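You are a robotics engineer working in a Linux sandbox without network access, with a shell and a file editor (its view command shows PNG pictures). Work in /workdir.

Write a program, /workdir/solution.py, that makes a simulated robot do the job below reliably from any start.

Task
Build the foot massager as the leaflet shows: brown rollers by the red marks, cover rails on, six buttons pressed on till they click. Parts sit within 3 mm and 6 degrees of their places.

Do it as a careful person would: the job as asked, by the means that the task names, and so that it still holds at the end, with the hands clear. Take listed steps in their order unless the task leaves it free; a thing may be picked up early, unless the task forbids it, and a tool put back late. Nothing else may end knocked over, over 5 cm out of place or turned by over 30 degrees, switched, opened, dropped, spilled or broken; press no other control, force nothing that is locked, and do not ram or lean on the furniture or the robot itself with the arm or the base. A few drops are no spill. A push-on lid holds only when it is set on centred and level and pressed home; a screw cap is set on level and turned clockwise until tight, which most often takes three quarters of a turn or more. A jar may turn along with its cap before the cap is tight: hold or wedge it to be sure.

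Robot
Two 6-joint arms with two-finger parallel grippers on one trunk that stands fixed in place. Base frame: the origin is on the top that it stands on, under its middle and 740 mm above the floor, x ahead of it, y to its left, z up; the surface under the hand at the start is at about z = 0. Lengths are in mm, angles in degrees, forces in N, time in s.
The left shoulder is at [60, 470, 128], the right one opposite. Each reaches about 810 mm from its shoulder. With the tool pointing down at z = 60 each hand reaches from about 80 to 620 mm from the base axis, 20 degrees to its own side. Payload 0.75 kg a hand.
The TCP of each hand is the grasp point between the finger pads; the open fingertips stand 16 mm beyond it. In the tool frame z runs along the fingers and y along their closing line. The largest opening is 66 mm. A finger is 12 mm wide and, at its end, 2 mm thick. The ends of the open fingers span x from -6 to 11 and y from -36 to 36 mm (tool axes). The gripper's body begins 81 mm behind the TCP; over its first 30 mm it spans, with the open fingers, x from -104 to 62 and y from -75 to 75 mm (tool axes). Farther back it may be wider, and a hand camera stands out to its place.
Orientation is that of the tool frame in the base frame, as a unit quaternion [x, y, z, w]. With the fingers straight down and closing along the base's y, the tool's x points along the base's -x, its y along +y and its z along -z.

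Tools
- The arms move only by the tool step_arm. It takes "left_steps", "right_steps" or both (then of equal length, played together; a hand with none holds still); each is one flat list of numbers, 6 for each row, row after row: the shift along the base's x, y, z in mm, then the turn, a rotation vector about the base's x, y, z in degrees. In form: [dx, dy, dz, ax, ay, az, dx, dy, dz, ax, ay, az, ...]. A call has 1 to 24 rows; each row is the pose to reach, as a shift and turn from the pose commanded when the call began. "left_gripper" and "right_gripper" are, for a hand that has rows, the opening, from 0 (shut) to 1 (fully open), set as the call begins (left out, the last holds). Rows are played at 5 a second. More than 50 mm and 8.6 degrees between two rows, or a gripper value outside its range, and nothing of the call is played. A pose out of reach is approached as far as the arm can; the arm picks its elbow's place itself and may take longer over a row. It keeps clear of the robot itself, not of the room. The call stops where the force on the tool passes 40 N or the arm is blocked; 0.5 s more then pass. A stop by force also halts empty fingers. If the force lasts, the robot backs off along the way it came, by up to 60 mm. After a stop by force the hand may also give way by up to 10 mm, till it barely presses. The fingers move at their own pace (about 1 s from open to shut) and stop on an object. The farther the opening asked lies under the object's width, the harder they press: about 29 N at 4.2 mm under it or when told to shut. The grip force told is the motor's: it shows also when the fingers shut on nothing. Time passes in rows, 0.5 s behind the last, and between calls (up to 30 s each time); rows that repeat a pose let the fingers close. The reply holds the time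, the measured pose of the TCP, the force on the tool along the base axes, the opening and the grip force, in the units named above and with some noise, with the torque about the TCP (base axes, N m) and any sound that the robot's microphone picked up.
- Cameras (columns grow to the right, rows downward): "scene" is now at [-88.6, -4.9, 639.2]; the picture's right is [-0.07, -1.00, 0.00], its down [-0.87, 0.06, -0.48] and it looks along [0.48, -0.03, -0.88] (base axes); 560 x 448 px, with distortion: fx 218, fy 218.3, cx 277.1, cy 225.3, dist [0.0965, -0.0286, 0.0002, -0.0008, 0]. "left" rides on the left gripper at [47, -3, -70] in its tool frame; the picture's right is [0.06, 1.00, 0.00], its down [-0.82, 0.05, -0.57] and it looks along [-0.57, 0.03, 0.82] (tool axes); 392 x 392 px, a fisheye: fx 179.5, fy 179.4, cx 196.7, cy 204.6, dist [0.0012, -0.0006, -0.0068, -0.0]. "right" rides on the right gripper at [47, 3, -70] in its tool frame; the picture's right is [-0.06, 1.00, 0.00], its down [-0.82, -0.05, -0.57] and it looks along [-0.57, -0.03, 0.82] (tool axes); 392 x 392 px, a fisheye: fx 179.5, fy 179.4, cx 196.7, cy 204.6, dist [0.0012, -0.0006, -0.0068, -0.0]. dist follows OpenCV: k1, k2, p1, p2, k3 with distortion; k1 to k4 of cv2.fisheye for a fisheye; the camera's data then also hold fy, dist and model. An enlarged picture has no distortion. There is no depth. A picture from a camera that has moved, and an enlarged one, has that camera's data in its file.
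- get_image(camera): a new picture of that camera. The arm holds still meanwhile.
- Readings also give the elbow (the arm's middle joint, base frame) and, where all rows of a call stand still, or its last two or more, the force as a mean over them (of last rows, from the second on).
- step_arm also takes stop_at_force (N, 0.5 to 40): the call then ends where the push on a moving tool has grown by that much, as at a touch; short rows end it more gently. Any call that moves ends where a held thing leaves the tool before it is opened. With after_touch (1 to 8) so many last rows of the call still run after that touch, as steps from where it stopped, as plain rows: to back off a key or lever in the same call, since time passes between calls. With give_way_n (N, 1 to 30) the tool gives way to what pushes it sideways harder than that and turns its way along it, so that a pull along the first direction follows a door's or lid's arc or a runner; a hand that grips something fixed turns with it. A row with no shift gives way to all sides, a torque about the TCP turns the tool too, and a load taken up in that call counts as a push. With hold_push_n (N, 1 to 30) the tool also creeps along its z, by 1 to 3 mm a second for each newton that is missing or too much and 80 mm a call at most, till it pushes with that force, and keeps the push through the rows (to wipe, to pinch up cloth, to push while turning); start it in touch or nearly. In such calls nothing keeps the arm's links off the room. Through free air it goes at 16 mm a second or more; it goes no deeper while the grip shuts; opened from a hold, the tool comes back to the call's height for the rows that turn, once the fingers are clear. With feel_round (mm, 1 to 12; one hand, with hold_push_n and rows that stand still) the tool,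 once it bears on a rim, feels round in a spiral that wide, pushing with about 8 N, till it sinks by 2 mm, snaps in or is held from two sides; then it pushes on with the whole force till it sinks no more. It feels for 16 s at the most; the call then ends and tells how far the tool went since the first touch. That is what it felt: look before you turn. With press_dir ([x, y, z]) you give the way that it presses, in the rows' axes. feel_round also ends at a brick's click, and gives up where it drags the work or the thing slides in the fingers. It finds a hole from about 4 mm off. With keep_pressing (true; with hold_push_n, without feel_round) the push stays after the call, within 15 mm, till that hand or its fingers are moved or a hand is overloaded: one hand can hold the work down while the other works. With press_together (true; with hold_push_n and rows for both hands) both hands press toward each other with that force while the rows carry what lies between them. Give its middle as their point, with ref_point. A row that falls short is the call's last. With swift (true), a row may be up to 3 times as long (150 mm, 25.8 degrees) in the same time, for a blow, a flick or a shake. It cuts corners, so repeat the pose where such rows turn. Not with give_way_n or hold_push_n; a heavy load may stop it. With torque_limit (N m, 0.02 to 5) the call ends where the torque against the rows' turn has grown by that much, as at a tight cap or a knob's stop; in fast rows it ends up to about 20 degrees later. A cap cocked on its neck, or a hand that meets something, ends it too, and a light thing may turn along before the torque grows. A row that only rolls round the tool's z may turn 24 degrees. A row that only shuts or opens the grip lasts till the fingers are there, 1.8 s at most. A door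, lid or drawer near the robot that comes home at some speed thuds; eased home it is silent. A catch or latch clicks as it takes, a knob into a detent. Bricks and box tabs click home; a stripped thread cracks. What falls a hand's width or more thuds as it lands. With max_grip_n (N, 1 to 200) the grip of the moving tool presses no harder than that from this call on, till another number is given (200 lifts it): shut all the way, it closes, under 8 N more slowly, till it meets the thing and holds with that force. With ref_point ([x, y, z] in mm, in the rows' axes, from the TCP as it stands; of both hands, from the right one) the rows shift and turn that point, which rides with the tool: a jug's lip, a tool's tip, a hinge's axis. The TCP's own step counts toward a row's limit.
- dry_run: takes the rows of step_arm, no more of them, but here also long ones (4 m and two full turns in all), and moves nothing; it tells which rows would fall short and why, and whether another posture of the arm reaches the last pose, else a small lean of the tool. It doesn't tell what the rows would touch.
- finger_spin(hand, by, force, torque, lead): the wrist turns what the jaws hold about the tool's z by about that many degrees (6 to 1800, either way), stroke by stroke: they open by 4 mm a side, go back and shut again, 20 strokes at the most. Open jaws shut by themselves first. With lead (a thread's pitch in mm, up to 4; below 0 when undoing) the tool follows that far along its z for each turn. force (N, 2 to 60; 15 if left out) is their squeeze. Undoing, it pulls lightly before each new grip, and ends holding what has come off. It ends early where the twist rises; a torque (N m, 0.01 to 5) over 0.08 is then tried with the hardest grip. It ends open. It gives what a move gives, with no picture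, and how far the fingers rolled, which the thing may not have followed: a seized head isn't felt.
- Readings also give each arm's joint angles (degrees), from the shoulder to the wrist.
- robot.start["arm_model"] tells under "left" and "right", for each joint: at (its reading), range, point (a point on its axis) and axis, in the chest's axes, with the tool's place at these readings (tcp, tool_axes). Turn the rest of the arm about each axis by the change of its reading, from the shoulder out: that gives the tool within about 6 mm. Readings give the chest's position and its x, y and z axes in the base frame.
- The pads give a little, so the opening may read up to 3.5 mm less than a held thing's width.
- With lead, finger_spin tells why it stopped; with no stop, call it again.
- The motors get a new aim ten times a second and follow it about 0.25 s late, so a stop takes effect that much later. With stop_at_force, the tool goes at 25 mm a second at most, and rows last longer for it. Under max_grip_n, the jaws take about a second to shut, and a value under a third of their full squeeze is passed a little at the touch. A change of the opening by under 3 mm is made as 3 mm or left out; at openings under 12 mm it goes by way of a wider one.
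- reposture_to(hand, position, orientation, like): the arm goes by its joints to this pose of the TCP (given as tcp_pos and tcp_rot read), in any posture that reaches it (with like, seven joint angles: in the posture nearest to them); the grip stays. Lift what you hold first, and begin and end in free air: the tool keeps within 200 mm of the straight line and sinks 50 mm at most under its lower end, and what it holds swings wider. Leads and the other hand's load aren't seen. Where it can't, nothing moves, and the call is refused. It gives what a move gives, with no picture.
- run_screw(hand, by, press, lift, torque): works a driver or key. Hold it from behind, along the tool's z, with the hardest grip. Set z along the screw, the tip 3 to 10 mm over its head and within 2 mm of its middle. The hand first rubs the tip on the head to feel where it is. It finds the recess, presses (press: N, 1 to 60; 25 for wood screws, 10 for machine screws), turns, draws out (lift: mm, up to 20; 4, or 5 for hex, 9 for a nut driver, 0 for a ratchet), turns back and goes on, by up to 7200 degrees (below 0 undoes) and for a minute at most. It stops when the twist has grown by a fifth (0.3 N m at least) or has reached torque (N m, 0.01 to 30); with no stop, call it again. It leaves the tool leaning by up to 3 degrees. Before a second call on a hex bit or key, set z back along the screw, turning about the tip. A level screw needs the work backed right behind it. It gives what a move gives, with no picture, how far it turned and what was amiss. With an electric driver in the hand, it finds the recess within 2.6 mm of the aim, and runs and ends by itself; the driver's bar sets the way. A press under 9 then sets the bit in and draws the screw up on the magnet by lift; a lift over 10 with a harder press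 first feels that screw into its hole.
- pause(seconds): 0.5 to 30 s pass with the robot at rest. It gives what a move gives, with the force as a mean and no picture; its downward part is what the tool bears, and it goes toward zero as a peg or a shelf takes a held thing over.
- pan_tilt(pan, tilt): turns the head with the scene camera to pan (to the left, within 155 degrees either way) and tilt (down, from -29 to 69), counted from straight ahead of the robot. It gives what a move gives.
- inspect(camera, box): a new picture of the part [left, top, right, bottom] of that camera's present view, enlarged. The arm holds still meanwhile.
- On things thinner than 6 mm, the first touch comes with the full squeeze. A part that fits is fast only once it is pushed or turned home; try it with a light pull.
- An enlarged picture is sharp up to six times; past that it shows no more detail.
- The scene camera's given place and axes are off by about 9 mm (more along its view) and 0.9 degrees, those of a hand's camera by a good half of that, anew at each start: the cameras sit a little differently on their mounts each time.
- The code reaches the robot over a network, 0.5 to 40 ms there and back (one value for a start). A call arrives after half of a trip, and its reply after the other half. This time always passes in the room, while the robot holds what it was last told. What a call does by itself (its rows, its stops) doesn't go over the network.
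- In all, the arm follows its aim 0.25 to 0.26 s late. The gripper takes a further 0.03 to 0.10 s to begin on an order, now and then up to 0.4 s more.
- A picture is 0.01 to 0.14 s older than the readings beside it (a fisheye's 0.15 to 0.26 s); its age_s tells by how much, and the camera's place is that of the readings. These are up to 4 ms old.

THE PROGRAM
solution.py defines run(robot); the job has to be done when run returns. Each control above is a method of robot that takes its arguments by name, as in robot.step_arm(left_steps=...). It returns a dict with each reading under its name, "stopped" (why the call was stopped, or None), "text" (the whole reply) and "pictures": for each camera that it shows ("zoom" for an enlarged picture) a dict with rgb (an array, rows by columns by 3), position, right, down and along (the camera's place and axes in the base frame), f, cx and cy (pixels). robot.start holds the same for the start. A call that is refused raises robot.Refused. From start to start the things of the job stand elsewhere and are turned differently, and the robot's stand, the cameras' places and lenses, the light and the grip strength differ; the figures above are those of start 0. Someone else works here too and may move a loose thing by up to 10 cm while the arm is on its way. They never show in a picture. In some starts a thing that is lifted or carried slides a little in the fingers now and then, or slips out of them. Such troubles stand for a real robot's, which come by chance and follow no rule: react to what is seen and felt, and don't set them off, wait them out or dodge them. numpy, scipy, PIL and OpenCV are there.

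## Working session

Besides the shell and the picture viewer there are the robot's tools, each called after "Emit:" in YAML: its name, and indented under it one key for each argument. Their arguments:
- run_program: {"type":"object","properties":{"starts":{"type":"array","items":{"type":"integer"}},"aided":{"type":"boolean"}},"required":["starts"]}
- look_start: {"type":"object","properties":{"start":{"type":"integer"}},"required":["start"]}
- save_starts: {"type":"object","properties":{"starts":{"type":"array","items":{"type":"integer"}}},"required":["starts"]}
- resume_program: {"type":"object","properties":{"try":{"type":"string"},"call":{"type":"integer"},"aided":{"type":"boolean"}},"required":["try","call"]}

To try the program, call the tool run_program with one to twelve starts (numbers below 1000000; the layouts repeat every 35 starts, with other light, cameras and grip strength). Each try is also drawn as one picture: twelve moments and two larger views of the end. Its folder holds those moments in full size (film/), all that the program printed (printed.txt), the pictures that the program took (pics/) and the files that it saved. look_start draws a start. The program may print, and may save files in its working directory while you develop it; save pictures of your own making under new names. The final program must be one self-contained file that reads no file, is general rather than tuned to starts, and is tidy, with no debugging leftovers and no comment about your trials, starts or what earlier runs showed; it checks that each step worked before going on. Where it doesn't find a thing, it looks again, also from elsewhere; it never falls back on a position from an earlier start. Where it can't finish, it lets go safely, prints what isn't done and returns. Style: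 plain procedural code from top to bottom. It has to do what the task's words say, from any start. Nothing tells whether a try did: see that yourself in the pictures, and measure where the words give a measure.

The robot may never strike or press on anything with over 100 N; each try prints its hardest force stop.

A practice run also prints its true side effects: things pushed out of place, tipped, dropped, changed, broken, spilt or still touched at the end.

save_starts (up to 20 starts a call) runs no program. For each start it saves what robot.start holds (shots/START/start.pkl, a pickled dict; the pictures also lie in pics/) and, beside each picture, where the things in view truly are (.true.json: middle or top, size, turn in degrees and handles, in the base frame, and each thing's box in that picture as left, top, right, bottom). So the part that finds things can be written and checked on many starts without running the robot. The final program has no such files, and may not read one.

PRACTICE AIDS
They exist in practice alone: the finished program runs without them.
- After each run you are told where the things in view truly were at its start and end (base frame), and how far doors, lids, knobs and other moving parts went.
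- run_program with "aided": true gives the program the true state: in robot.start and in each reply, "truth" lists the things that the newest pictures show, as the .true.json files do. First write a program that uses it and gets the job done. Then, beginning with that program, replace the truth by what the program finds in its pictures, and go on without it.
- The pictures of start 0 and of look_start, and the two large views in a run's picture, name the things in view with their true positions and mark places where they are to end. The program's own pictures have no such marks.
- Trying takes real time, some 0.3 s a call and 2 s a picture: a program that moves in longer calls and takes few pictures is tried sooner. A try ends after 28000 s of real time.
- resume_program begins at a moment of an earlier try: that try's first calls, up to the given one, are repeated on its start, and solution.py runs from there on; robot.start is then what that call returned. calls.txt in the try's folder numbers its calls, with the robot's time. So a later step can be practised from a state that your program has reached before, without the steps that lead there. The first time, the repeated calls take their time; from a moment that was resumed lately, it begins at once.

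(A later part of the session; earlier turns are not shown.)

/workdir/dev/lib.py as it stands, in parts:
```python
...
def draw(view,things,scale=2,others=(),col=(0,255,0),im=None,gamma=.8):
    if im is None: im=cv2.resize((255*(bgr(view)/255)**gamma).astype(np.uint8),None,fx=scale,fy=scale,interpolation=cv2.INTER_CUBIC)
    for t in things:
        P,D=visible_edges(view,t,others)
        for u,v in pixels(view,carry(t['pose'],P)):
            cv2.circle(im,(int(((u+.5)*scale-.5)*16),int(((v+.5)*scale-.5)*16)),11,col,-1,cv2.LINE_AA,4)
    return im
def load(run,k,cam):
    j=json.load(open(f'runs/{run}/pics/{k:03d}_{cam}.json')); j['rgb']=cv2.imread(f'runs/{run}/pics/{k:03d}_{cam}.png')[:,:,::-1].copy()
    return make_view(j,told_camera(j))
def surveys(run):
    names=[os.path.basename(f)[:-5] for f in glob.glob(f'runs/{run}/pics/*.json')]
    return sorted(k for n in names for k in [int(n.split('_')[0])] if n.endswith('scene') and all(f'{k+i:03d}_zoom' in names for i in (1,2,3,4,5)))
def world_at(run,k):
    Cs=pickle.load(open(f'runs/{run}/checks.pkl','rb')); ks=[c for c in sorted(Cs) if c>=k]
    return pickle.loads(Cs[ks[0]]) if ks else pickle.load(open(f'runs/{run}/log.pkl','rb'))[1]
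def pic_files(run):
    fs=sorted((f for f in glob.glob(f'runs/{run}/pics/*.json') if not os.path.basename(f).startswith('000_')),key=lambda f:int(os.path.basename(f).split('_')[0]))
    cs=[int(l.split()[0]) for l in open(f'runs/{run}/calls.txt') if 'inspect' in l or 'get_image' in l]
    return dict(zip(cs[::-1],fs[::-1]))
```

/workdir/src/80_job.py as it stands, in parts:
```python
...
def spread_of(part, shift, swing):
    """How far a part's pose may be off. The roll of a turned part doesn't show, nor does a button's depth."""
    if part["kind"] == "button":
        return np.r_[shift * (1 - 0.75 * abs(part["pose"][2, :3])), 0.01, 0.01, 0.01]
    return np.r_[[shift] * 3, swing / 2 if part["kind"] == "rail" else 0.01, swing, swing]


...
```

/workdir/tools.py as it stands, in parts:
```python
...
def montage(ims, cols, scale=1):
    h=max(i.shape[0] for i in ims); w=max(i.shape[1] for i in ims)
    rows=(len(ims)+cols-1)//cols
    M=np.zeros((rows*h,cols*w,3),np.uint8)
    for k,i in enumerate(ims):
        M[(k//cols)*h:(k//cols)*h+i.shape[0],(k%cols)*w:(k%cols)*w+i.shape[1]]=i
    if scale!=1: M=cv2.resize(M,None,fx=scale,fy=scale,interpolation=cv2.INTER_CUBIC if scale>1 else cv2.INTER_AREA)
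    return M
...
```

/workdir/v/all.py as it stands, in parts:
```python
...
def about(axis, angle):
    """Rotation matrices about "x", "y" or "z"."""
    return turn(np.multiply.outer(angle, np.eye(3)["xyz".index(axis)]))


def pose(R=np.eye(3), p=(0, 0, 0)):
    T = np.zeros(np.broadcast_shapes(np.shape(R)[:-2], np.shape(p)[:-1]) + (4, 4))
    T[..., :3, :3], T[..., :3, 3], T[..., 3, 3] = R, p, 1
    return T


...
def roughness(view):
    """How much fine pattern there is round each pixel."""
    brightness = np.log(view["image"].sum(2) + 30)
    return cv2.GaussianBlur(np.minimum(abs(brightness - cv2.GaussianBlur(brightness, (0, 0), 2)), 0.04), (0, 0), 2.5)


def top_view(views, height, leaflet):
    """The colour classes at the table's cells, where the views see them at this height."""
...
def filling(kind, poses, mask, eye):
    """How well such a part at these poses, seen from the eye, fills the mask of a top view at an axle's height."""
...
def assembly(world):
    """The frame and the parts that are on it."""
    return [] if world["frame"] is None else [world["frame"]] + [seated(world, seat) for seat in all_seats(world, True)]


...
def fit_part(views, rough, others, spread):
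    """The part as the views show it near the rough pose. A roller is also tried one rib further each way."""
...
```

```bash
cd /workdir && cat src/50_survey.py src/60_room.py
```

```text
# ---------------------------------------------------------------- finding things by their colours

def colour_classes(colours, grey):
    """Which of the colours are those of the things of the job, given the table's grey."""
    L = np.log((colours + 4) / (grey + 4))
    chroma = L[..., [0, 2]] - L[..., [1]]
    hue, strength = heading(chroma), norm(chroma, axis=-1)
    warm = (strength > 0.16) & (hue > -85) & (hue < 15)
    dark = hue - 25 * L[..., 1] > -33
    red = warm & (chroma[..., 0] > 0.62) & (hue > -30)
    return {"wood": warm & ~dark, "brown": warm & dark & ~red & (L[..., 1] > -1.5), "red": red,
            "green": (strength > 0.25) & (abs(hue) > 165) | (strength > 0.25) & (hue < -110),
            "blue": (strength > 0.2) & (hue > 90) & (hue < 135)}


def table_grey(colours):
    L = np.log(colours[colours.min(-1) > 0.6 * np.median(colours)] + 4)
    chroma, middle = L[:, [0, 2]] - L[:, [1]], np.array([0.05, 0.0])
    for radius in (0.2, 0.15, 0.1, 0.06):
        near = norm(chroma - middle, axis=1) <= max(radius, norm(chroma - middle, axis=1).min())
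        middle = np.median(chroma[near], 0)
    return np.exp(np.median(L[near], 0)) - 4


def roughness(view):
    """How much fine pattern there is round each pixel."""
    brightness = np.log(view["image"].sum(2) + 30)
    return cv2.GaussianBlur(np.minimum(abs(brightness - cv2.GaussianBlur(brightness, (0, 0), 2)), 0.04), (0, 0), 2.5)


def top_view(views, height, leaflet):
    """The colour classes at the table's cells, where the views see them at this height."""
    cells = CELLS + height * UP
    colours, seen = np.zeros((*cells.shape[:2], 4), np.float32), np.zeros(cells.shape[:2], bool)
    for view in views:
        uv = pixels(view, cells)
        inside = in_picture(view, uv, 1)
        colours[inside], seen = sample(np.dstack([view["rgb"], roughness(view)]), uv)[inside], seen | inside
    eye, P = carry(inv(leaflet["pose"]), views[0]["pose"][:3, 3]), carry(inv(leaflet["pose"]), cells)
    crossing = P + (eye - P) * (P[..., :1] / (P[..., :1] - eye[0]))
    seen &= ~((P[..., 0] > 0) & (abs(crossing[..., 1:]) < np.add(leaflet["half"][1:], 6)).all(-1))
    classes = colour_classes(colours[..., :3], table_grey(colours[seen, :3]))
    classes["ribs"] = (classes["wood"] | classes["brown"]) & (colours[..., 3] > 0.026)
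    classes["plain"] = classes["wood"] & ~classes["ribs"]
    return {name: (mask & seen).astype(np.float32) for name, mask in classes.items()}


def footprint(half, yaw, offsets):
    """Which of the offsets lie in a turned rectangle, or in a disc where it has a single measure."""
    P = offsets @ about("z", yaw)[:2, :2]
    return norm(P, axis=-1) < half[0] if len(half) == 1 else (abs(P) < half).all(-1)


def best_footprints(mask, half, step, least):
    """The poses at which the mask fills such a footprint and is empty around it, the best first."""
    count, yaws, scores = int((norm(half) + 14) / CELL) + 1, range(0, 180 if len(half) == 2 else 1, step), []
    offsets = grid(*[np.arange(-count, count + 1) * CELL] * 2).reshape(2 * count + 1, -1, 2)
    for yaw in yaws:
        core = footprint(half, yaw, offsets)
        rim = footprint(np.add(half, 13), yaw, offsets) & ~footprint(np.add(half, 4), yaw, offsets)
        score = cv2.filter2D(mask, -1, core / core.sum() - 0.6 * rim / rim.sum(), borderType=cv2.BORDER_CONSTANT)
        scores.append(cv2.GaussianBlur(score, (0, 0), 1))
    score, best, found = np.max(scores, 0), np.argmax(scores, 0).ravel(), []
    while score.max() > least and len(found) < 30:
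        found.append(pose(about("z", yaws[best[score.argmax()]]), CELLS.reshape(-1, 3)[score.argmax()]))
        score[covered(found[-1], np.multiply(half, 1.6))] = 0
    return found


def covered(T, half):
    """Which of the table's cells lie in the footprint at T."""
    return footprint(half, heading(T[:3, 0]), CELLS[..., :2] - T[:2, 3])


def best_rim(view, field, rim, half, rough, ranges):
    """The pose of a box's foot at which the field is highest inside its rim and lowest outside.

    The rough guess is for x, y, the turn and the lean; the search goes by the ranges round the first three."""
    best, loose = np.r_[rough, 1.0], [[-3, 0, 3], [-0.02, 0, 0.02]] if rough[3] else [[0], [0]]
    for steps in ([np.arange(-r, r + 1, step) for r, step in zip(ranges, (6, 6, 3))] + [[0], [0]],
                  [np.arange(-6, 7, 2)] * 2 + [np.arange(-2, 2.1, 0.5)] + loose):
        tries = best + grid(*steps)
        T = pose(about("z", tries[:, 2]) @ about("y", tries[:, 3]) * tries[:, 4, None, None], tries[:, :3] * [1, 1, 0])
        inner, outer = (np.concatenate([sample(field, pixels(view, carry(piece, (rim + UP) * half + d * np.trunc(rim))))
                                        for piece in np.array_split(T, 4)]) for d in (-7, 7))
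        best = tries[np.clip(inner - outer, -0.4, 0.4).mean(1).argmax()]
    return pose(about("z", best[2]) @ about("y", best[3]), best[:3] * [1, 1, 0])


def find_room(view):
    """The leaflet, a bright leaning board; the basket, a bluish box; and the wall behind the grey table."""
    image, along = view["image"], np.linspace(-0.85, 0.85, 12)
    brightness, blueness = np.log(image.sum(2) + 10), np.log((image[..., 2] + 10) / (image[..., 0] + 10))
    rim = np.r_[grid([0], along, [-1, 1]), grid([0], [-1, 1], along)]
    leaflet = best_rim(view, brightness, rim, LEAFLET_HALF, [550, 0, 0, 32], [108, 216, 15])
    rim = np.r_[grid([-1], along, [-1]), grid(along, [-1], [-1]), grid([1], along, [1]), grid(along, [1], [1])]
    basket = best_rim(view, blueness, rim, BASKET_HALF, [450, 560, 0, 0], [150, 150, 30])
    rim = np.r_[grid([-1, 1], along, [0]), grid(along, [-1], [0])]
    table = best_rim(view, blueness, rim, TABLE_HALF, [340, 60, 0, 0], [90, 120, 6])
    boxes = (("leaflet", leaflet, [3, 0, 0], LEAFLET_HALF), ("basket", basket, [0, 0, 0], BASKET_HALF),
             ("wall", table, [TABLE_HALF[0] + 62, 0, 0], (50, 900, 400)))
    return [{"kind": kind, "pose": T @ pose(p=shift + half * UP), "half": half} for kind, T, shift, half in boxes]


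def find_frame(top):
    """The frame's rough pose in a top view, or None."""
    for T in best_footprints(top["wood"] + top["red"] + top["brown"] + top["green"], (126, 108), 4, 0.55)[:1]:
        turns = T @ pose(about("z", [0, 90, 180, 270]))
        marks = [(top["red"][covered(turned @ pose(p=[0, -96, 0]), (95, 22))].sum()
                  + top["brown"][covered(turned @ pose(p=[0, -68, 0]), (95, 22))].sum()) for turned in turns]
        if max(marks) > 300 / CELL ** 2:
            return {"kind": "frame", "pose": turns[np.argmax(marks)]}
    return None


def in_sight(eye, things):
    """Which of the table's cells, at the height of a roller's axle, the eye sees past the things."""
    cells = CELLS[::2, ::2] + 16 * UP
    return ~hidden(cells.reshape(-1, 3), eye, things, 3).reshape(cells.shape[:2]).repeat(2, 0).repeat(2, 1)


def borne_out(views, part):
    """Whether the edges in the sharpest of the views bear out a part that was found by its colour."""
    view = max(views, key=lambda view: in_picture(view, pixels(view, corners(part, 0))).mean() ** 3
               * pixels_per_mm(view, part["pose"]))
    for spread in (5, 2.5):
        part = locate([view], part, [], spread_of(part, spread, spread))
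    return agreement([view], part, []) > 0.6


def find_loose(views, top, free, supports):
    """The rough poses of the parts in the free cells of the views' top view at the height of a roller's axle."""
    parts, taken, eye, heights = [], np.zeros_like(free), views[0]["pose"][:3, 3], np.arange(70, -1, -2)[:, None]
    for kind, colour in (("rail", "wood"), ("ribbed", "wood"), ("green", "green"), ("smooth", "brown"),
                         ("ribbed", "ribs"), ("button", "brown")):
        half = {"rail": (104, 11), "button": (10,)}.get(kind, (43, 15))
        for T in best_footprints(top[colour] * free * ~taken, half, *((3, 0.55) if kind == "rail" else (9, 0.4))):
            places = eye + (raised(T, 16)[:3, 3] - eye) * (eye[2] - heights - RESTING[kind]) / (eye[2] - 16)
            borne = np.any([distance(thing, places - (RESTING[kind] + 1) * UP) < 0 for thing in supports], 0)
            part = {"kind": kind, "pose": pose(T[:3, :3] @ UPRIGHT[kind], places[np.argmax(borne | (heights.T == 0))])}
            if taken[covered(T, half)].mean() < 0.3 and borne_out(views, part):
                parts.append(part)
                taken |= covered(T, np.add(half, 7))
    return parts


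def at_cells(values, points):
    """The values that a map of the table's cells has under the points."""
    uv = (points - CELLS[0, 0])[..., 1::-1] / CELL
    return sample(np.asarray(values, np.float32), uv.reshape(len(uv), -1, 2)).reshape(uv.shape[:-1])


def resting_poses(kind, things, area):
    """Batches of the poses in which such a part may come to rest on the things, with its middle in the area."""
    (length, _), floor = FOOTPRINTS[kind], np.full(area.shape, RESTING[kind])
    near = cv2.dilate(area.astype(np.uint8), np.ones((31, 31))) > 0
    for height in np.arange(RESTING[kind], 90, 2):
        touches = np.any([distance(thing, CELLS[near] + height * UP) < RESTING[kind] for thing in things], 0)
        floor[near] = np.where(touches, height + 1, floor[near])
    places, along = CELLS[::2, ::2][area[::2, ::2]], np.linspace(-length, length, 15)
    slopes = np.arange(-36, 37, 3) * (kind != "button")
    for yaw in range(0, 1 if kind == "button" else 180, 4 if kind == "rail" else 9):
        under = at_cells(floor, places[:, None] + np.outer(along, about("z", yaw)[:, 0]))
        heights = (under[:, None] + np.outer(np.tan(np.radians(slopes)), along)).max(2) + abs(slopes) / 100
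        R = about("z", yaw) @ about("y", slopes)[heights.argmin(1)]
        yield pose(R, places + np.outer(heights.min(1), UP))


def filling(kind, poses, mask, eye):
    """How well such a part at these poses, seen from the eye, fills the mask of a top view at an axle's height."""
    length, width = FOOTPRINTS[kind]
    core = grid(np.linspace(-0.9, 0.9, 11) * max(length, 7), np.multiply([-0.45, 0, 0.45], width), [0])
    rim = np.r_[grid(np.linspace(-length, length, 7), [-width - 8, width + 8], [0]),
                grid([-length - 18, length + 18], [-5, 0, 5], [0])]
    inner, outer = (at_cells(mask, eye + (X - eye) * (eye[2] - 16) / (eye[2] - X[..., 2:])).mean(1)
                    for X in (carry(poses, core), carry(poses, rim)))
    return inner - 0.3 * outer


def likely_rests(kind, things, area, mask, eye):
    """The resting poses in the area at which such a part best fills the mask, all unlike each other."""
    batches, found = list(resting_poses(kind, things, area)), []
    scores = np.concatenate([filling(kind, poses, mask, eye) for poses in batches])
    poses = np.concatenate(batches)[np.argsort(-scores)[:(scores > 0.35).sum()]]
    while len(poses) and len(found) < 20:
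        found.append(poses[0] @ pose(UPRIGHT[kind]))
        poses = poses[norm((poses - poses[0])[:, :3] * [FOOTPRINTS[kind][0], 0, 0, 1], axis=(1, 2)) > 10]
    return found


def opened(mask, size):
    """The mask without what is narrower than so many cells."""
    return cv2.morphologyEx(mask, cv2.MORPH_OPEN, np.ones((size, size)))


def find_mats(top, free):
    """The blue mats that the parts lie on."""
    blue = opened(top["blue"], 3)
    filled = np.maximum(blue, 0.6 * (top["wood"] + top["brown"] + top["green"])) * free
    return [{"kind": "mat", "pose": raised(T, MAT_HALF[2]), "half": MAT_HALF}
            for T in best_footprints(filled, MAT_HALF[:2], 2, 0.5) if blue[covered(T, MAT_HALF[:2])].mean() > 0.3][:2]


# ---------------------------------------------------------------- keeping clear

def make_seats():
    """The places of the parts in the frame's axes, step by step as the leaflet has them."""
    steps = [[(kind, pose(p=[side * WALLS[2] / 2, y, AXLE_HEIGHT])) for side in (-1, 1)]
             for kind, y in zip(ROWS, SLOTS)]
    steps.append([("rail", pose(about("z", 90), [x, 0, WALL_TOP + RAIL_HALF[2]])) for x in WALLS])
    steps.append([("button", pose(UPRIGHT["button"], [x, y, WALL_TOP + 2 * RAIL_HALF[2] + RESTING["button"]]))
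                  for x, y in grid(WALLS, PEGS)])
    return [[{"kind": kind, "place": place, "filled": False} for kind, place in step] for step in steps]


def make_world(robot):
    arms = [make_arm(robot.start, hand) for hand in ("left", "right")]
    posts = [(-20, 0, 40, 700), (-20, 0, 63, 150)]
    posts += [(*arm["shoulder"][:2], radius, height) for arm in arms for radius, height in ((112, 135), (92, 250))]
    return {"robot": robot, "arms": arms, "steps": make_seats(), "frame": None, "loose": [], "furnishings": [],
            "scene error": np.eye(4), "troubles": [],
            "posts": [{"kind": "post", "pose": pose(p=[x, y, height / 2]), "half": (radius, radius, height / 2)}
                      for x, y, radius, height in posts]}


def seated(world, seat):
    return {"kind": seat["kind"], "pose": world["frame"]["pose"] @ seat["place"]}


def all_seats(world, filled):
    return [seat for step in world["steps"] for seat in step if seat["filled"] == filled]


def assembly(world):
    """The frame and the parts that are on it."""
    return [] if world["frame"] is None else [world["frame"]] + [seated(world, seat) for seat in all_seats(world, True)]


def mats(world):
    return [thing for thing in world["furnishings"] if thing["kind"] == "mat"]


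def everything(world):
    return world["posts"] + world["furnishings"] + world["loose"] + assembly(world)


def hand_points(opening):
    """Points on the fingers, the gripper and the wrist in the tool's axes, and the room that each needs."""
    x0, x1, y0, y1 = finger_section(back := np.array([0, 2.5, 5, 8, 12, 16, 21, 27, 34, 42, 51, 60]))
    finger = np.concatenate([np.stack([x0 + share * (x1 - x0), side * (opening / 2 + y), FINGERTIP - back], 1)
                             for share in (0, 0.5, 1) for y in (y0, y1) for side in (-1, 1)])
    body = np.r_[grid([-20, 25], np.linspace(-75, 75, 8), [-81, -110]), grid([35, 62], [-14, 14], [-57, -85]),
                 grid([-20, 25], np.multiply([-1, -0.5, 0.5, 1], opening / 2 + 36), [-55]),
                 grid(np.linspace(-104, -25, 5), [-25, 0, 25], [-81, -135]),
                 grid([-45, 45], [-45, 45], [-130, -170, -210, -245])]
    return np.r_[finger, body], np.r_[1.0 + 0.1 * (FINGERTIP - finger[:, 2]), np.full(len(body), 9.0)]


def part_points(part):
    """Points along a part's axis, and the room that each needs."""
    length, radius = {"rail": (105, 13), "button": (0, 12)}.get(part["kind"], (53, 16))
    points = carry(part["pose"], grid(np.linspace(-length, length, 1 + length // 7), [0], [0]))
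    return points, np.full(len(points), radius)


def clearance(points, room, things, floor=0.0):
    """How much more room than they need these points have, from the things and from the floor."""
    least = (points[..., 2] - room).min() - floor
< truncated lines 269-296 >
...f the way."""
    for other in world["arms"]:
        if other is not arm:
            park(world, other)
    return fly(world, arm, tool, opening)


def fly(world, arm, tool, opening=None):
    robot, things = world["robot"], everything(world)
    points, room = load_points(arm, max(arm["opening"], opening or 0))
    above = hovering(tool_pose(arm), points, room)
    for _ in range(2):
        if above[2, 3] > tool_pose(arm)[2, 3] + 8:
            attain(robot, arm, above, 20)
    goal, lifts = readings_for(arm, tool), (0, 5, 10, 16, 24, 34, 46)
    spare = [min(8, clearance(carry(tool_pose(arm, arc(arm["q"], goal, 24, lift)[2:-2]), points), room, things,
                              TRAVEL_HEIGHT - 20)) for lift in lifts]
    options = {} if opening is None else {arm["hand"] + "_gripper": min(opening / 66, 1.0)}
    return attain(robot, arm, tool, 40, lifts[np.argmax(spare)], **options)


def park(world, arm):
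    """Takes the arm to its own side, where it hides nothing."""
    tool = pose(DOWN, np.multiply(PARK, [1, arm["side"], 1]))
    arm["parked"] = arm["parked"] or fly(world, arm, tool) or fly(world, arm, tool)


# ---------------------------------------------------------------- looking

def box_around(view, points, margin):
    uv, size = pixels(view, points).reshape(-1, 2), np.array(view["rgb"].shape[1::-1])
    return np.r_[np.clip(uv.min(0) - margin, 0, size - 24), np.clip(uv.max(0) + margin, 24, size)].astype(int).tolist()


def scene_view(world, points=None):
    """A picture from the head: the whole view, or these points enlarged."""
    if points is None:
        picture = world["robot"].get_image(camera="scene")["pictures"]["scene"]
    else:
        box = box_around(world["scene"], points, 2)
        picture = world["robot"].inspect(camera="scene", box=box)["pictures"]["zoom"]
    return make_view(picture, world["scene error"] @ told_camera(picture))


def hand_view(world, arm, points=None):
    """A picture from the hand: the whole view, or these points enlarged."""
    robot, hand = world["robot"], arm["hand"]
    if points is None:
        picture = robot.get_image(camera=hand)["pictures"][hand]
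    else:
        lens = dict(arm["lens"], pose=tool_pose(arm) @ arm["mount"])
        picture = robot.inspect(camera=hand, box=box_around(lens, points, 4))["pictures"]["zoom"]
    return make_view(picture, tool_pose(arm) @ arm["mount"])


def corners(thing, margin):
    """The corners of a box around the thing."""
    half = {"button": (10, 10, 10), "rail": RAIL_HALF, "frame": (124, 106, 30)}.get(thing["kind"], (53, 15, 15))
    middle = 30 * UP if thing["kind"] == "frame" else 0
    return carry(thing["pose"], middle + grid(*[(-1, 1)] * 3) * np.add(half, margin))


def close_views(world, arm, part, margin):
    """Enlarged pictures of a part from the hand; of a rail, one for each end."""
    if part["kind"] != "rail":
        return [hand_view(world, arm, corners(part, margin))]
    box = grid(*[(-1, 1)] * 3) * np.add((10, 10, 4), margin)
    return [hand_view(world, arm, carry(part["pose"], box + [x, 0, 0])) for x in PEGS]


def fit_frame(world, views, rough, spread, others=()):
    """The frame as the views show it near the rough pose, or None."""
    parts = [{"kind": seat["kind"], "pose": seat["place"]} for seat in all_seats(world, True)]
    frame = fit_shape(views, dict(rough, parts=parts), others, spread, (2.5, 1.5, 0.8, 0.6))
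    return frame if frame["agreement"] > 0.3 and frame["share"] > 0.42 else None


def look_at_frame(world, arm, seat, shift):
    """Measures from the hand where the frame stands, most closely at this seat. Tells whether it is where it was."""
    others, T = [fingers(arm)] + ([held_part(arm)] if arm["held"] else []), world["frame"]["pose"]
    views = [hand_view(world, arm)] + close_views(world, arm, seated(world, seat), 14)
    level = {"kind": "frame", "pose": pose(about("z", heading(T[:3, 0])), T[:3, 3] * [1, 1, 0])}
    frame = fit_frame(world, views, level, [shift, shift, 0.7, 0.2, 0.2, shift / 2], others)
    if frame is None or frame["agreement"] < 0.45 or norm(gap(frame["pose"], level["pose"])) > 9:
        return False
    world["frame"] = frame
    return True


def fit_peg(view, rough, others):
    """The top of a peg as the view shows it near the rough pose. Its rings lie close, so many places are tried."""
    level, steps = np.array([0.01, 1, 1, 0.01, 0.01, 0.01]), np.arange(-2, 3) * 0.7
    near = locate([view], rough, others, 1.8 * level)
    fits = [refine([view], dict(rough, pose=near["pose"] @ pose(p=shift)), others, 0.6 * level, (0.5, 0.35, 0.3))
            for shift in grid([0], steps, steps)]
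    return max(fits, key=lambda fit: fit["share"])


def look_at_pegs(world, arm, seat):
    """Corrects the frame's pose by the very pegs that the held rail or button is to go on. Tells whether they show."""
    T, (x, y, _), eye = world["frame"]["pose"], seat["place"][:3, 3], (tool_pose(arm) @ arm["mount"])[:3, 3]
    due = carry(T, grid([x], PEGS if seat["kind"] == "rail" else [y], [PEG_TOP]))
    due, found = due[np.argsort(norm(due - eye, axis=1))], []
    for top in due:
        view = hand_view(world, arm, top + grid(*[(-9, 9)] * 3))
        peg = fit_peg(view, {"kind": "peg", "pose": pose(UPRIGHT["button"], top)}, [fingers(arm), held_part(arm)])
        if peg["share"] < 0.58 or peg["count"] < 30:
            return False
        found.append(peg["pose"][:3, 3])
    swing = heading(found[-1] - found[0]) - heading(due[-1] - due[0])
    world["frame"]["pose"] = pose(about("z", swing), found[0]) @ pose(p=-due[0]) @ T
    return True


def look_at_seat(world, arm, seat, shift):
    """Measures from the hand where the held part has to go. Tells whether the frame is where it was."""
    found = look_at_frame(world, arm, seat, shift)
    return seat["kind"] not in ROLLERS and look_at_pegs(world, arm, seat) or found


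def axle_evidence(view, roller):
    """Above zero where the view shows the bare metal of the nearer axle end just beyond the body, else below."""
    eye = carry(inv(roller["pose"]), view["pose"][:3, 3])
    line = [np.sign(eye[0]) * np.array([x, 0, 0]) + r * unit(eye * [0, 1, 1]) for x, r in ((41, 14), (50, AXLE_RADIUS))]
    uv = pixels(view, carry(roller["pose"], np.add(np.array(line)[:, None], grid(*[(-0.8, 0, 0.8)] * 3))))
    body, axle = np.log(np.median(sample(view["image"], uv), 1) + 6).std(1)
    return float(np.interp(axle / (body + 0.01), [0.4, 0.9], [1, -1])) if in_picture(view, uv).all() else 0.0


def with_merit(views, part):
    bonus = np.mean([axle_evidence(view, part) for view in views]) if part["kind"] in ROLLERS else 0
    return dict(part, merit=part["agreement"] + 0.1 * bonus)


def fit_part(views, rough, others, spread):
    """The part as the views show it near the rough pose. A roller is also tried one rib further each way."""
    fits = [fit_shape(views, rough, others, spread)]
    if rough["kind"] in RIBS and spread[0] > 2:
        fits += [fit_shape(views, dict(rough, pose=fits[0]["pose"] @ pose(p=[x, 0, 0])), others, np.divide(spread, 2))
                 for x in np.multiply(RIBS[rough["kind"]], [-1, 1])]
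    return max((with_merit(views, fit) for fit in fits), key=lambda fit: fit["merit"])


def hole_evidence(view, button):
    """Above zero where the view shows the dark hole as it should, below zero where it should but doesn't."""
    hole = carry(button["pose"], [-RESTING["button"], 0, 0])
    if angle_between(hole - view["pose"][:3, 3], button["pose"][:3, 0]) > 72:
        return 0.0
    inner, outer = (sample(view["image"], pixels(view, carry(button["pose"], circle([-9, 0, 0], r, "x", 12)[0]))[None])
                    for r in (2.2, 6.7))
    return float(np.interp(np.median(inner[..., 0]) / np.median(outer[..., 0]), [0.65, 0.85], [1, -1]))


def lies_flat(middle, things):
    """Whether a button there rests on the bare table or well on a mat, with nothing to lean on."""
    for thing in things:
        if thing["kind"] == "mat":
            if -2 < (abs(carry(inv(thing["pose"]), middle)) - MAT_HALF)[:2].max() < 16:
                return False
        elif distance(thing, middle) < 13:
            return False
    return True


def fit_button(views, rough, others):
    """As fit_part, for a button that may stand or lie any way round. Only one that lies flat is known well."""
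    rough = dict(rough, pose=pose(UPRIGHT["button"], rough["pose"][:3, 3]))
    middle = fit_part(views, rough, others, [6, 6, 6, 0.01, 0.01, 0.01])["pose"][:3, 3]
    flat = lies_flat(middle, others)
    axes = np.r_[grid([0], [-90, 90]), grid(np.arange(0, 360, 15), [0]), grid(np.arange(0, 360, 30), [-58, 58])]
    fits = []
    for yaw, slope in axes[:26] if flat else axes:
        part = dict(rough, pose=pose(about("z", yaw) @ about("y", slope), middle))
        singly = [(view, refine([view], part, others, [1.5] * 3 + [0.01] * 3, (4, 2.5, 1.5, 0.8))) for view in views]
        borne = np.mean([agreement([view], fit, others) for view, fit in singly])
        merit = borne + 0.4 * sum(hole_evidence(view, fit) for view, fit in singly) + 0.04 * (slope == -90)
        place = np.mean([fit["pose"][:3, 3] for _, fit in singly], 0)
        fits.append(dict(part, pose=pose(part["pose"][:3, :3], place), agreement=borne, merit=merit, flat=flat))
    return max(fits, key=lambda fit: fit["merit"])


def survey(world):
    """Looks the table over from the head, with the arms out of the way. Tells whether the frame is found."""
    for arm in world["arms"]:
        park(world, arm)
    world["scene"], known = scene_view(world), world["frame"]
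    leaflet, basket, wall = find_room(world["scene"])
    views = [world["scene"]] + [scene_view(world, grid(xs, ys, [0])) for xs in ((300, 780), (-30, 340))
                                for ys in ((-520, 30), (-30, 520))]
    top, eye = top_view(views, 16, leaflet), world["scene"]["pose"][:3, 3]
    rough = find_frame(top)
    if rough is None:
        return False
    unmoved = known is not None and norm(gap(known["pose"], rough["pose"]) * [1, 1, 0, 0, 0, 4]) < 40
    seeds = [pose(p=[x, 0, 0]) @ rough["pose"] for x in (-16, 0, 16)] + ([known["pose"]] if unmoved else [])
    view = scene_view(world, corners(rough, 15))
    fits = [fit_frame(world, [view], dict(rough, pose=T), [5, 5, 8, 1, 1, 2]) for T in seeds]
    frame = max(filter(None, fits), key=lambda fit: fit["agreement"], default=None)
    furnishings = [leaflet, basket, wall] + find_mats(top_view(views, 8, leaflet), in_sight(eye, [basket]))
    world.update(frame=frame or (known if unmoved else rough), leaflet=leaflet, furnishings=furnishings)
    free = in_sight(eye, assembly(world) + [basket]) & ~covered(world["frame"]["pose"], (128, 110))
    world["loose"] = find_loose(views, top, free, mats(world))
    return frame is not None


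def is_new(part, parts):
    """Whether none of the parts is this one, seen before."""
    return all(other["kind"] != part["kind"] or norm((other["pose"] - part["pose"])[:2, 3]) > 18 for other in parts)


# ---------------------------------------------------------------- calibration

def find_mount(arm):
    """Finds how the hand's camera sits, from the fingers in its picture."""
    view = make_view(arm["lens"], arm["mount"])
    hand = locate([view], fingers(arm, np.eye(4)), [], [5, 5, 5, 0.5, 0.5, 0.5])
    hand = refine([view], hand, [], [3, 3, 3, 0.5, 0.5, 0.7])
    if hand["share"] > 0.5:
        arm["mount"] = inv(hand["pose"]) @ arm["mount"]


def viewpoints(world, arm, target, tilts, ranges):
    """Poses of the tool, the easiest first, from which the hand's camera sees the target above the fingers."""
    yaw, tilt, way = grid(np.arange(0, 360, 15), tilts, ranges).T
    tools = pose(about("z", yaw) @ DOWN @ about("y", tilt))
    camera = tools @ arm["mount"]
    tools[:, :3, 3] = target - unit(camera[:, :3, 2] - 0.3 * camera[:, :3, 1]) * way[:, None] - camera[:, :3, 3]
    points, room = load_points(arm)
    costs = strain(arm, tools)
    return np.array([tools[k] for k in np.argsort(costs) if costs[k] < 1.5
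                     and clearance(carry(tools[k], points), room, everything(world), TRAVEL_HEIGHT - 20) > 15])


def visit(world, target):
    """Takes the nearest arm that can to where its camera sees the target. Gives that arm, or None."""
    for arm in sorted(world["arms"], key=lambda arm: norm(arm["shoulder"] - target)):
        for tool in viewpoints(world, arm, target, (-20, 0, 20), (190, 240))[:1]:
            if travel(world, arm, tool):
                return arm
    return None


def unlike(arm, tools, count):
    """So many of the tool's poses, as unlike each other as may be."""
    q, chosen = inverse(arm, tools) * [1, 1, 1, 0.5, 1, 0.25], [0]
    while len(chosen) < count:
        chosen.append(norm(q[:, None] - q[chosen], axis=2).min(1).argmax())
    return tools[sorted(chosen, key=lambda k: q[k, 5])]


def calibrate(world):
    """Finds the errors of the joints and of the cameras from views of the frame. Tells whether that worked."""
    arms, before, sightings = world["arms"], world["frame"]["pose"], []
    for number, arm in enumerate(arms):
        for tool in unlike(arm, viewpoints(world, arm, before[:3, 3], (-20, 0, 20), (230, 280)), 6):
            travel(world, arm, tool)
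            view = hand_view(world, arm)
            rough = find_frame(top_view([view], 16, world["leaflet"]))
            frame = rough and fit_frame(world, [view], rough, [6, 6, 10, 3, 3, 2], [fingers(arm)])
            if frame:
                sightings.append((number, arm["q"], inv(frame["pose"]) @ view["pose"]))
    if np.bincount([number for number, _, _ in sightings], minlength=2).min() < 3:
        return False
    if not survey(world) or norm(gap(world["frame"]["pose"], before)[[0, 1, 5]]) > 4:
        return False
    start = pose(about("z", heading(before[:3, 0])), before[:3, 3] * [1, 1, 0])

    def unpack(x):
        return moved(start, [x[0], x[1], 0, 0, 0, x[2]]), x[3:15].reshape(2, 6), x[15:].reshape(2, 6)

    def errors(x):
        frame, offsets, mounts = unpack(x)
        ahead, found = pose(p=100 * UP), []
        for number, q, camera in sightings:
            model = forward(arms[number], q + offsets[number])[0] @ arms[number]["mount"] @ twist(mounts[number])
            found.append(gap(frame @ camera @ ahead, model @ ahead) * [1, 1, 1, 3, 3, 3])
        unlikely = np.r_[x[:3] / [15, 15, 2], offsets.ravel() / 4, (mounts / np.repeat([0.6, 0.3], 3)).ravel()]
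        return np.r_[np.ravel(found), unlikely]

    solution = least_squares(errors, least_squares(errors, np.zeros(27)).x, loss="soft_l1", f_scale=0.7)
    if np.median(abs(solution.fun[:6 * len(sightings)])) > 1:
        return False
    frame, offsets, mounts = unpack(solution.x)
    for arm, offset, mount in zip(arms, offsets, mounts):
        arm.update(offsets=offset, mount=arm["mount"] @ twist(mount))
    world["scene error"] = frame @ inv(world["frame"]["pose"]) @ world["scene error"]
    return survey(world)
```

```bash
cd /workdir && export OMP_NUM_THREADS=1 && cat dev/d3.py && time python3 dev/d3.py 034_start153 53 -1:ribbed
```

```text
import sys; sys.path.insert(0,'dev')
import lib
from lib import *
run=sys.argv[1]; ks=surveys(run); ims=[]; off=int(sys.argv[2])
call={int(os.path.basename(f).split('_')[0]):c for c,f in pic_files(run).items()}
_fp=fit_part; ALL=[]
def fp(views,rough,others,spread):
    r=_fp(views,rough,others,spread); ALL.append((rough,r)); return r
lib.fit_part=fp
_fl=filling; FL=[]
def fl(k,p,m,e):
    r=_fl(k,p,m,e)
    if len(p)==1: FL.append(r[0])
    return r
lib.filling=fl
for a in sys.argv[3:]:
    i,kind=a.split(':'); k=ks[int(i)]; W=world_at(run,call[k]-off)
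    v=load(run,k+5,'zoom'); v['pose']=W['scene error']@v['pose']; lib.scene_view=lambda w,p:v; ALL.clear(); FL.clear()
    t=time.time(); r=lying_on_frame(W,kind)
    print(k,kind,len(all_seats(W,True)),'%.0fs'%(time.time()-t),[(p['pose'][:3,3],p['pose'][:3,0]) for p in r],"\n  ",np.array([f["merit"] for _,f in ALL]),"\n  ",np.array(FL))
    ims.append(cv2.resize(draw(v,r,1.5,assembly(W),(255,0,0)),(500,420)))
cv2.imwrite('v/a.png',montage(ims,3))
841 ribbed 7 9s [] 
   [0.35 0.34 0.31 0.34 0.14 0.51 0.25 0.33 0.35 0.57 0.41 0.16 0.34 0.28 0.36 0.25 0.41 0.31 0.2  0.33] 
   [0.29 0.3  0.24 0.27 0.23 0.26 0.18 0.23 0.35 0.2  0.29 0.34 0.33 0.25 0.24 0.32 0.44 0.33 0.23 0.45]
real	0m10.203s
user	0m9.158s
sys	0m0.466s
```

View /workdir/v/a.png

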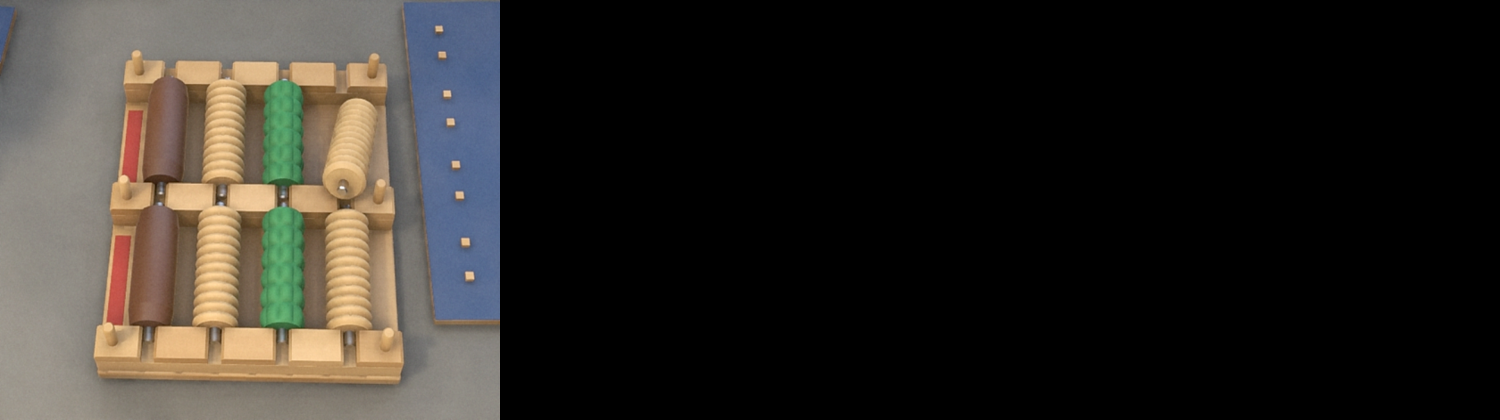

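```bash
cd /workdir && ls runs 2>/dev/null | tail -3; ls -d */ ; cat dev/lib.py | head -80
```

```text
032_start159
033_start153
034_start153
__pycache__/
dev/
old/
pics/
runs/
shots/
src/
start0/
v/
import sys,glob,pickle,time; sys.path.insert(0,'/workdir')
from tools import *
import os
exec(compile(''.join(open(f).read() for f in sorted(glob.glob('/workdir/src/*.py'))),'/workdir/v/all.py','exec'))
open('/workdir/v/all.py','w').write(''.join(open(f).read() for f in sorted(glob.glob('/workdir/src/*.py'))))
np.set_printoptions(suppress=True,linewidth=200,precision=2)
def draw(view,things,scale=2,others=(),col=(0,255,0),im=None,gamma=.8):
    if im is None: im=cv2.resize((255*(bgr(view)/255)**gamma).astype(np.uint8),None,fx=scale,fy=scale,interpolation=cv2.INTER_CUBIC)
    for t in things:
        P,D=visible_edges(view,t,others)
        for u,v in pixels(view,carry(t['pose'],P)):
            cv2.circle(im,(int(((u+.5)*scale-.5)*16),int(((v+.5)*scale-.5)*16)),11,col,-1,cv2.LINE_AA,4)
    return im
def load(run,k,cam):
    j=json.load(open(f'runs/{run}/pics/{k:03d}_{cam}.json')); j['rgb']=cv2.imread(f'runs/{run}/pics/{k:03d}_{cam}.png')[:,:,::-1].copy()
    return make_view(j,told_camera(j))
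def surveys(run):
    names=[os.path.basename(f)[:-5] for f in glob.glob(f'runs/{run}/pics/*.json')]
    return sorted(k for n in names for k in [int(n.split('_')[0])] if n.endswith('scene') and all(f'{k+i:03d}_zoom' in names for i in (1,2,3,4,5)))
def world_at(run,k):
    Cs=pickle.load(open(f'runs/{run}/checks.pkl','rb')); ks=[c for c in sorted(Cs) if c>=k]
    return pickle.loads(Cs[ks[0]]) if ks else pickle.load(open(f'runs/{run}/log.pkl','rb'))[1]
def pic_files(run):
    fs=sorted((f for f in glob.glob(f'runs/{run}/pics/*.json') if not os.path.basename(f).startswith('000_')),key=lambda f:int(os.path.basename(f).split('_')[0]))
    cs=[int(l.split()[0]) for l in open(f'runs/{run}/calls.txt') if 'inspect' in l or 'get_image' in l]
    return dict(zip(cs[::-1],fs[::-1]))
```

```bash
cd /workdir && export OMP_NUM_THREADS=1 && cat > dev/d4.py <<'E'
import sys; sys.path.insert(0,'dev')
import lib
from lib import *
run='034_start153'; ks=surveys(run); off=53
call={int(os.path.basename(f).split('_')[0]):c for c,f in pic_files(run).items()}
k=ks[-1]; W=world_at(run,call[k]-off)
v=load(run,k+5,'zoom'); v['pose']=W['scene error']@v['pose']
things=assembly(W); eye=v['pose'][:3,3]
top=top_view([v],16,W['leaflet'])
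ims=[]
for sl in (-25,-15,15,25):
    seed={'kind':'ribbed','pose':pose(about('z',168)@about('y',sl),(332,-83,40))}
    f=fit_part([v],seed,things,spread_of(seed,4,4)*[2.5,1,1,1,1,1])
    print(sl,f['merit'],f['pose'][:3,3],f['pose'][:3,0],filling('ribbed',f['pose'][None],top['ribs'],eye))
    ims.append(cv2.resize(draw(v,[f],1.5,things,(255,0,0)),(500,420)))
r=roughness(v); ims.append(cv2.resize(cv2.cvtColor((r/0.04*255).astype(np.uint8),cv2.COLOR_GRAY2BGR),(500,420)))
ims.append(cv2.resize(cv2.cvtColor(((r>0.026)*255).astype(np.uint8),cv2.COLOR_GRAY2BGR),(500,420)))
cv2.imwrite('v/a.png',montage(ims,3))
E
python3 dev/d4.py
```

```text
-25 0.48168339702034363 [337.34 -82.9   35.92] [-0.92  0.21  0.33] [0.05]
-15 0.47581355383267376 [338.3  -83.06  34.62] [-0.92  0.21  0.32] [0.05]
15 0.4558054254817512 [351.62 -87.14  42.67] [-0.92  0.27 -0.29] [0.23]
25 0.423764915317297 [335.31 -94.71  36.77] [-0.89 -0.03 -0.45] [0.13]
```

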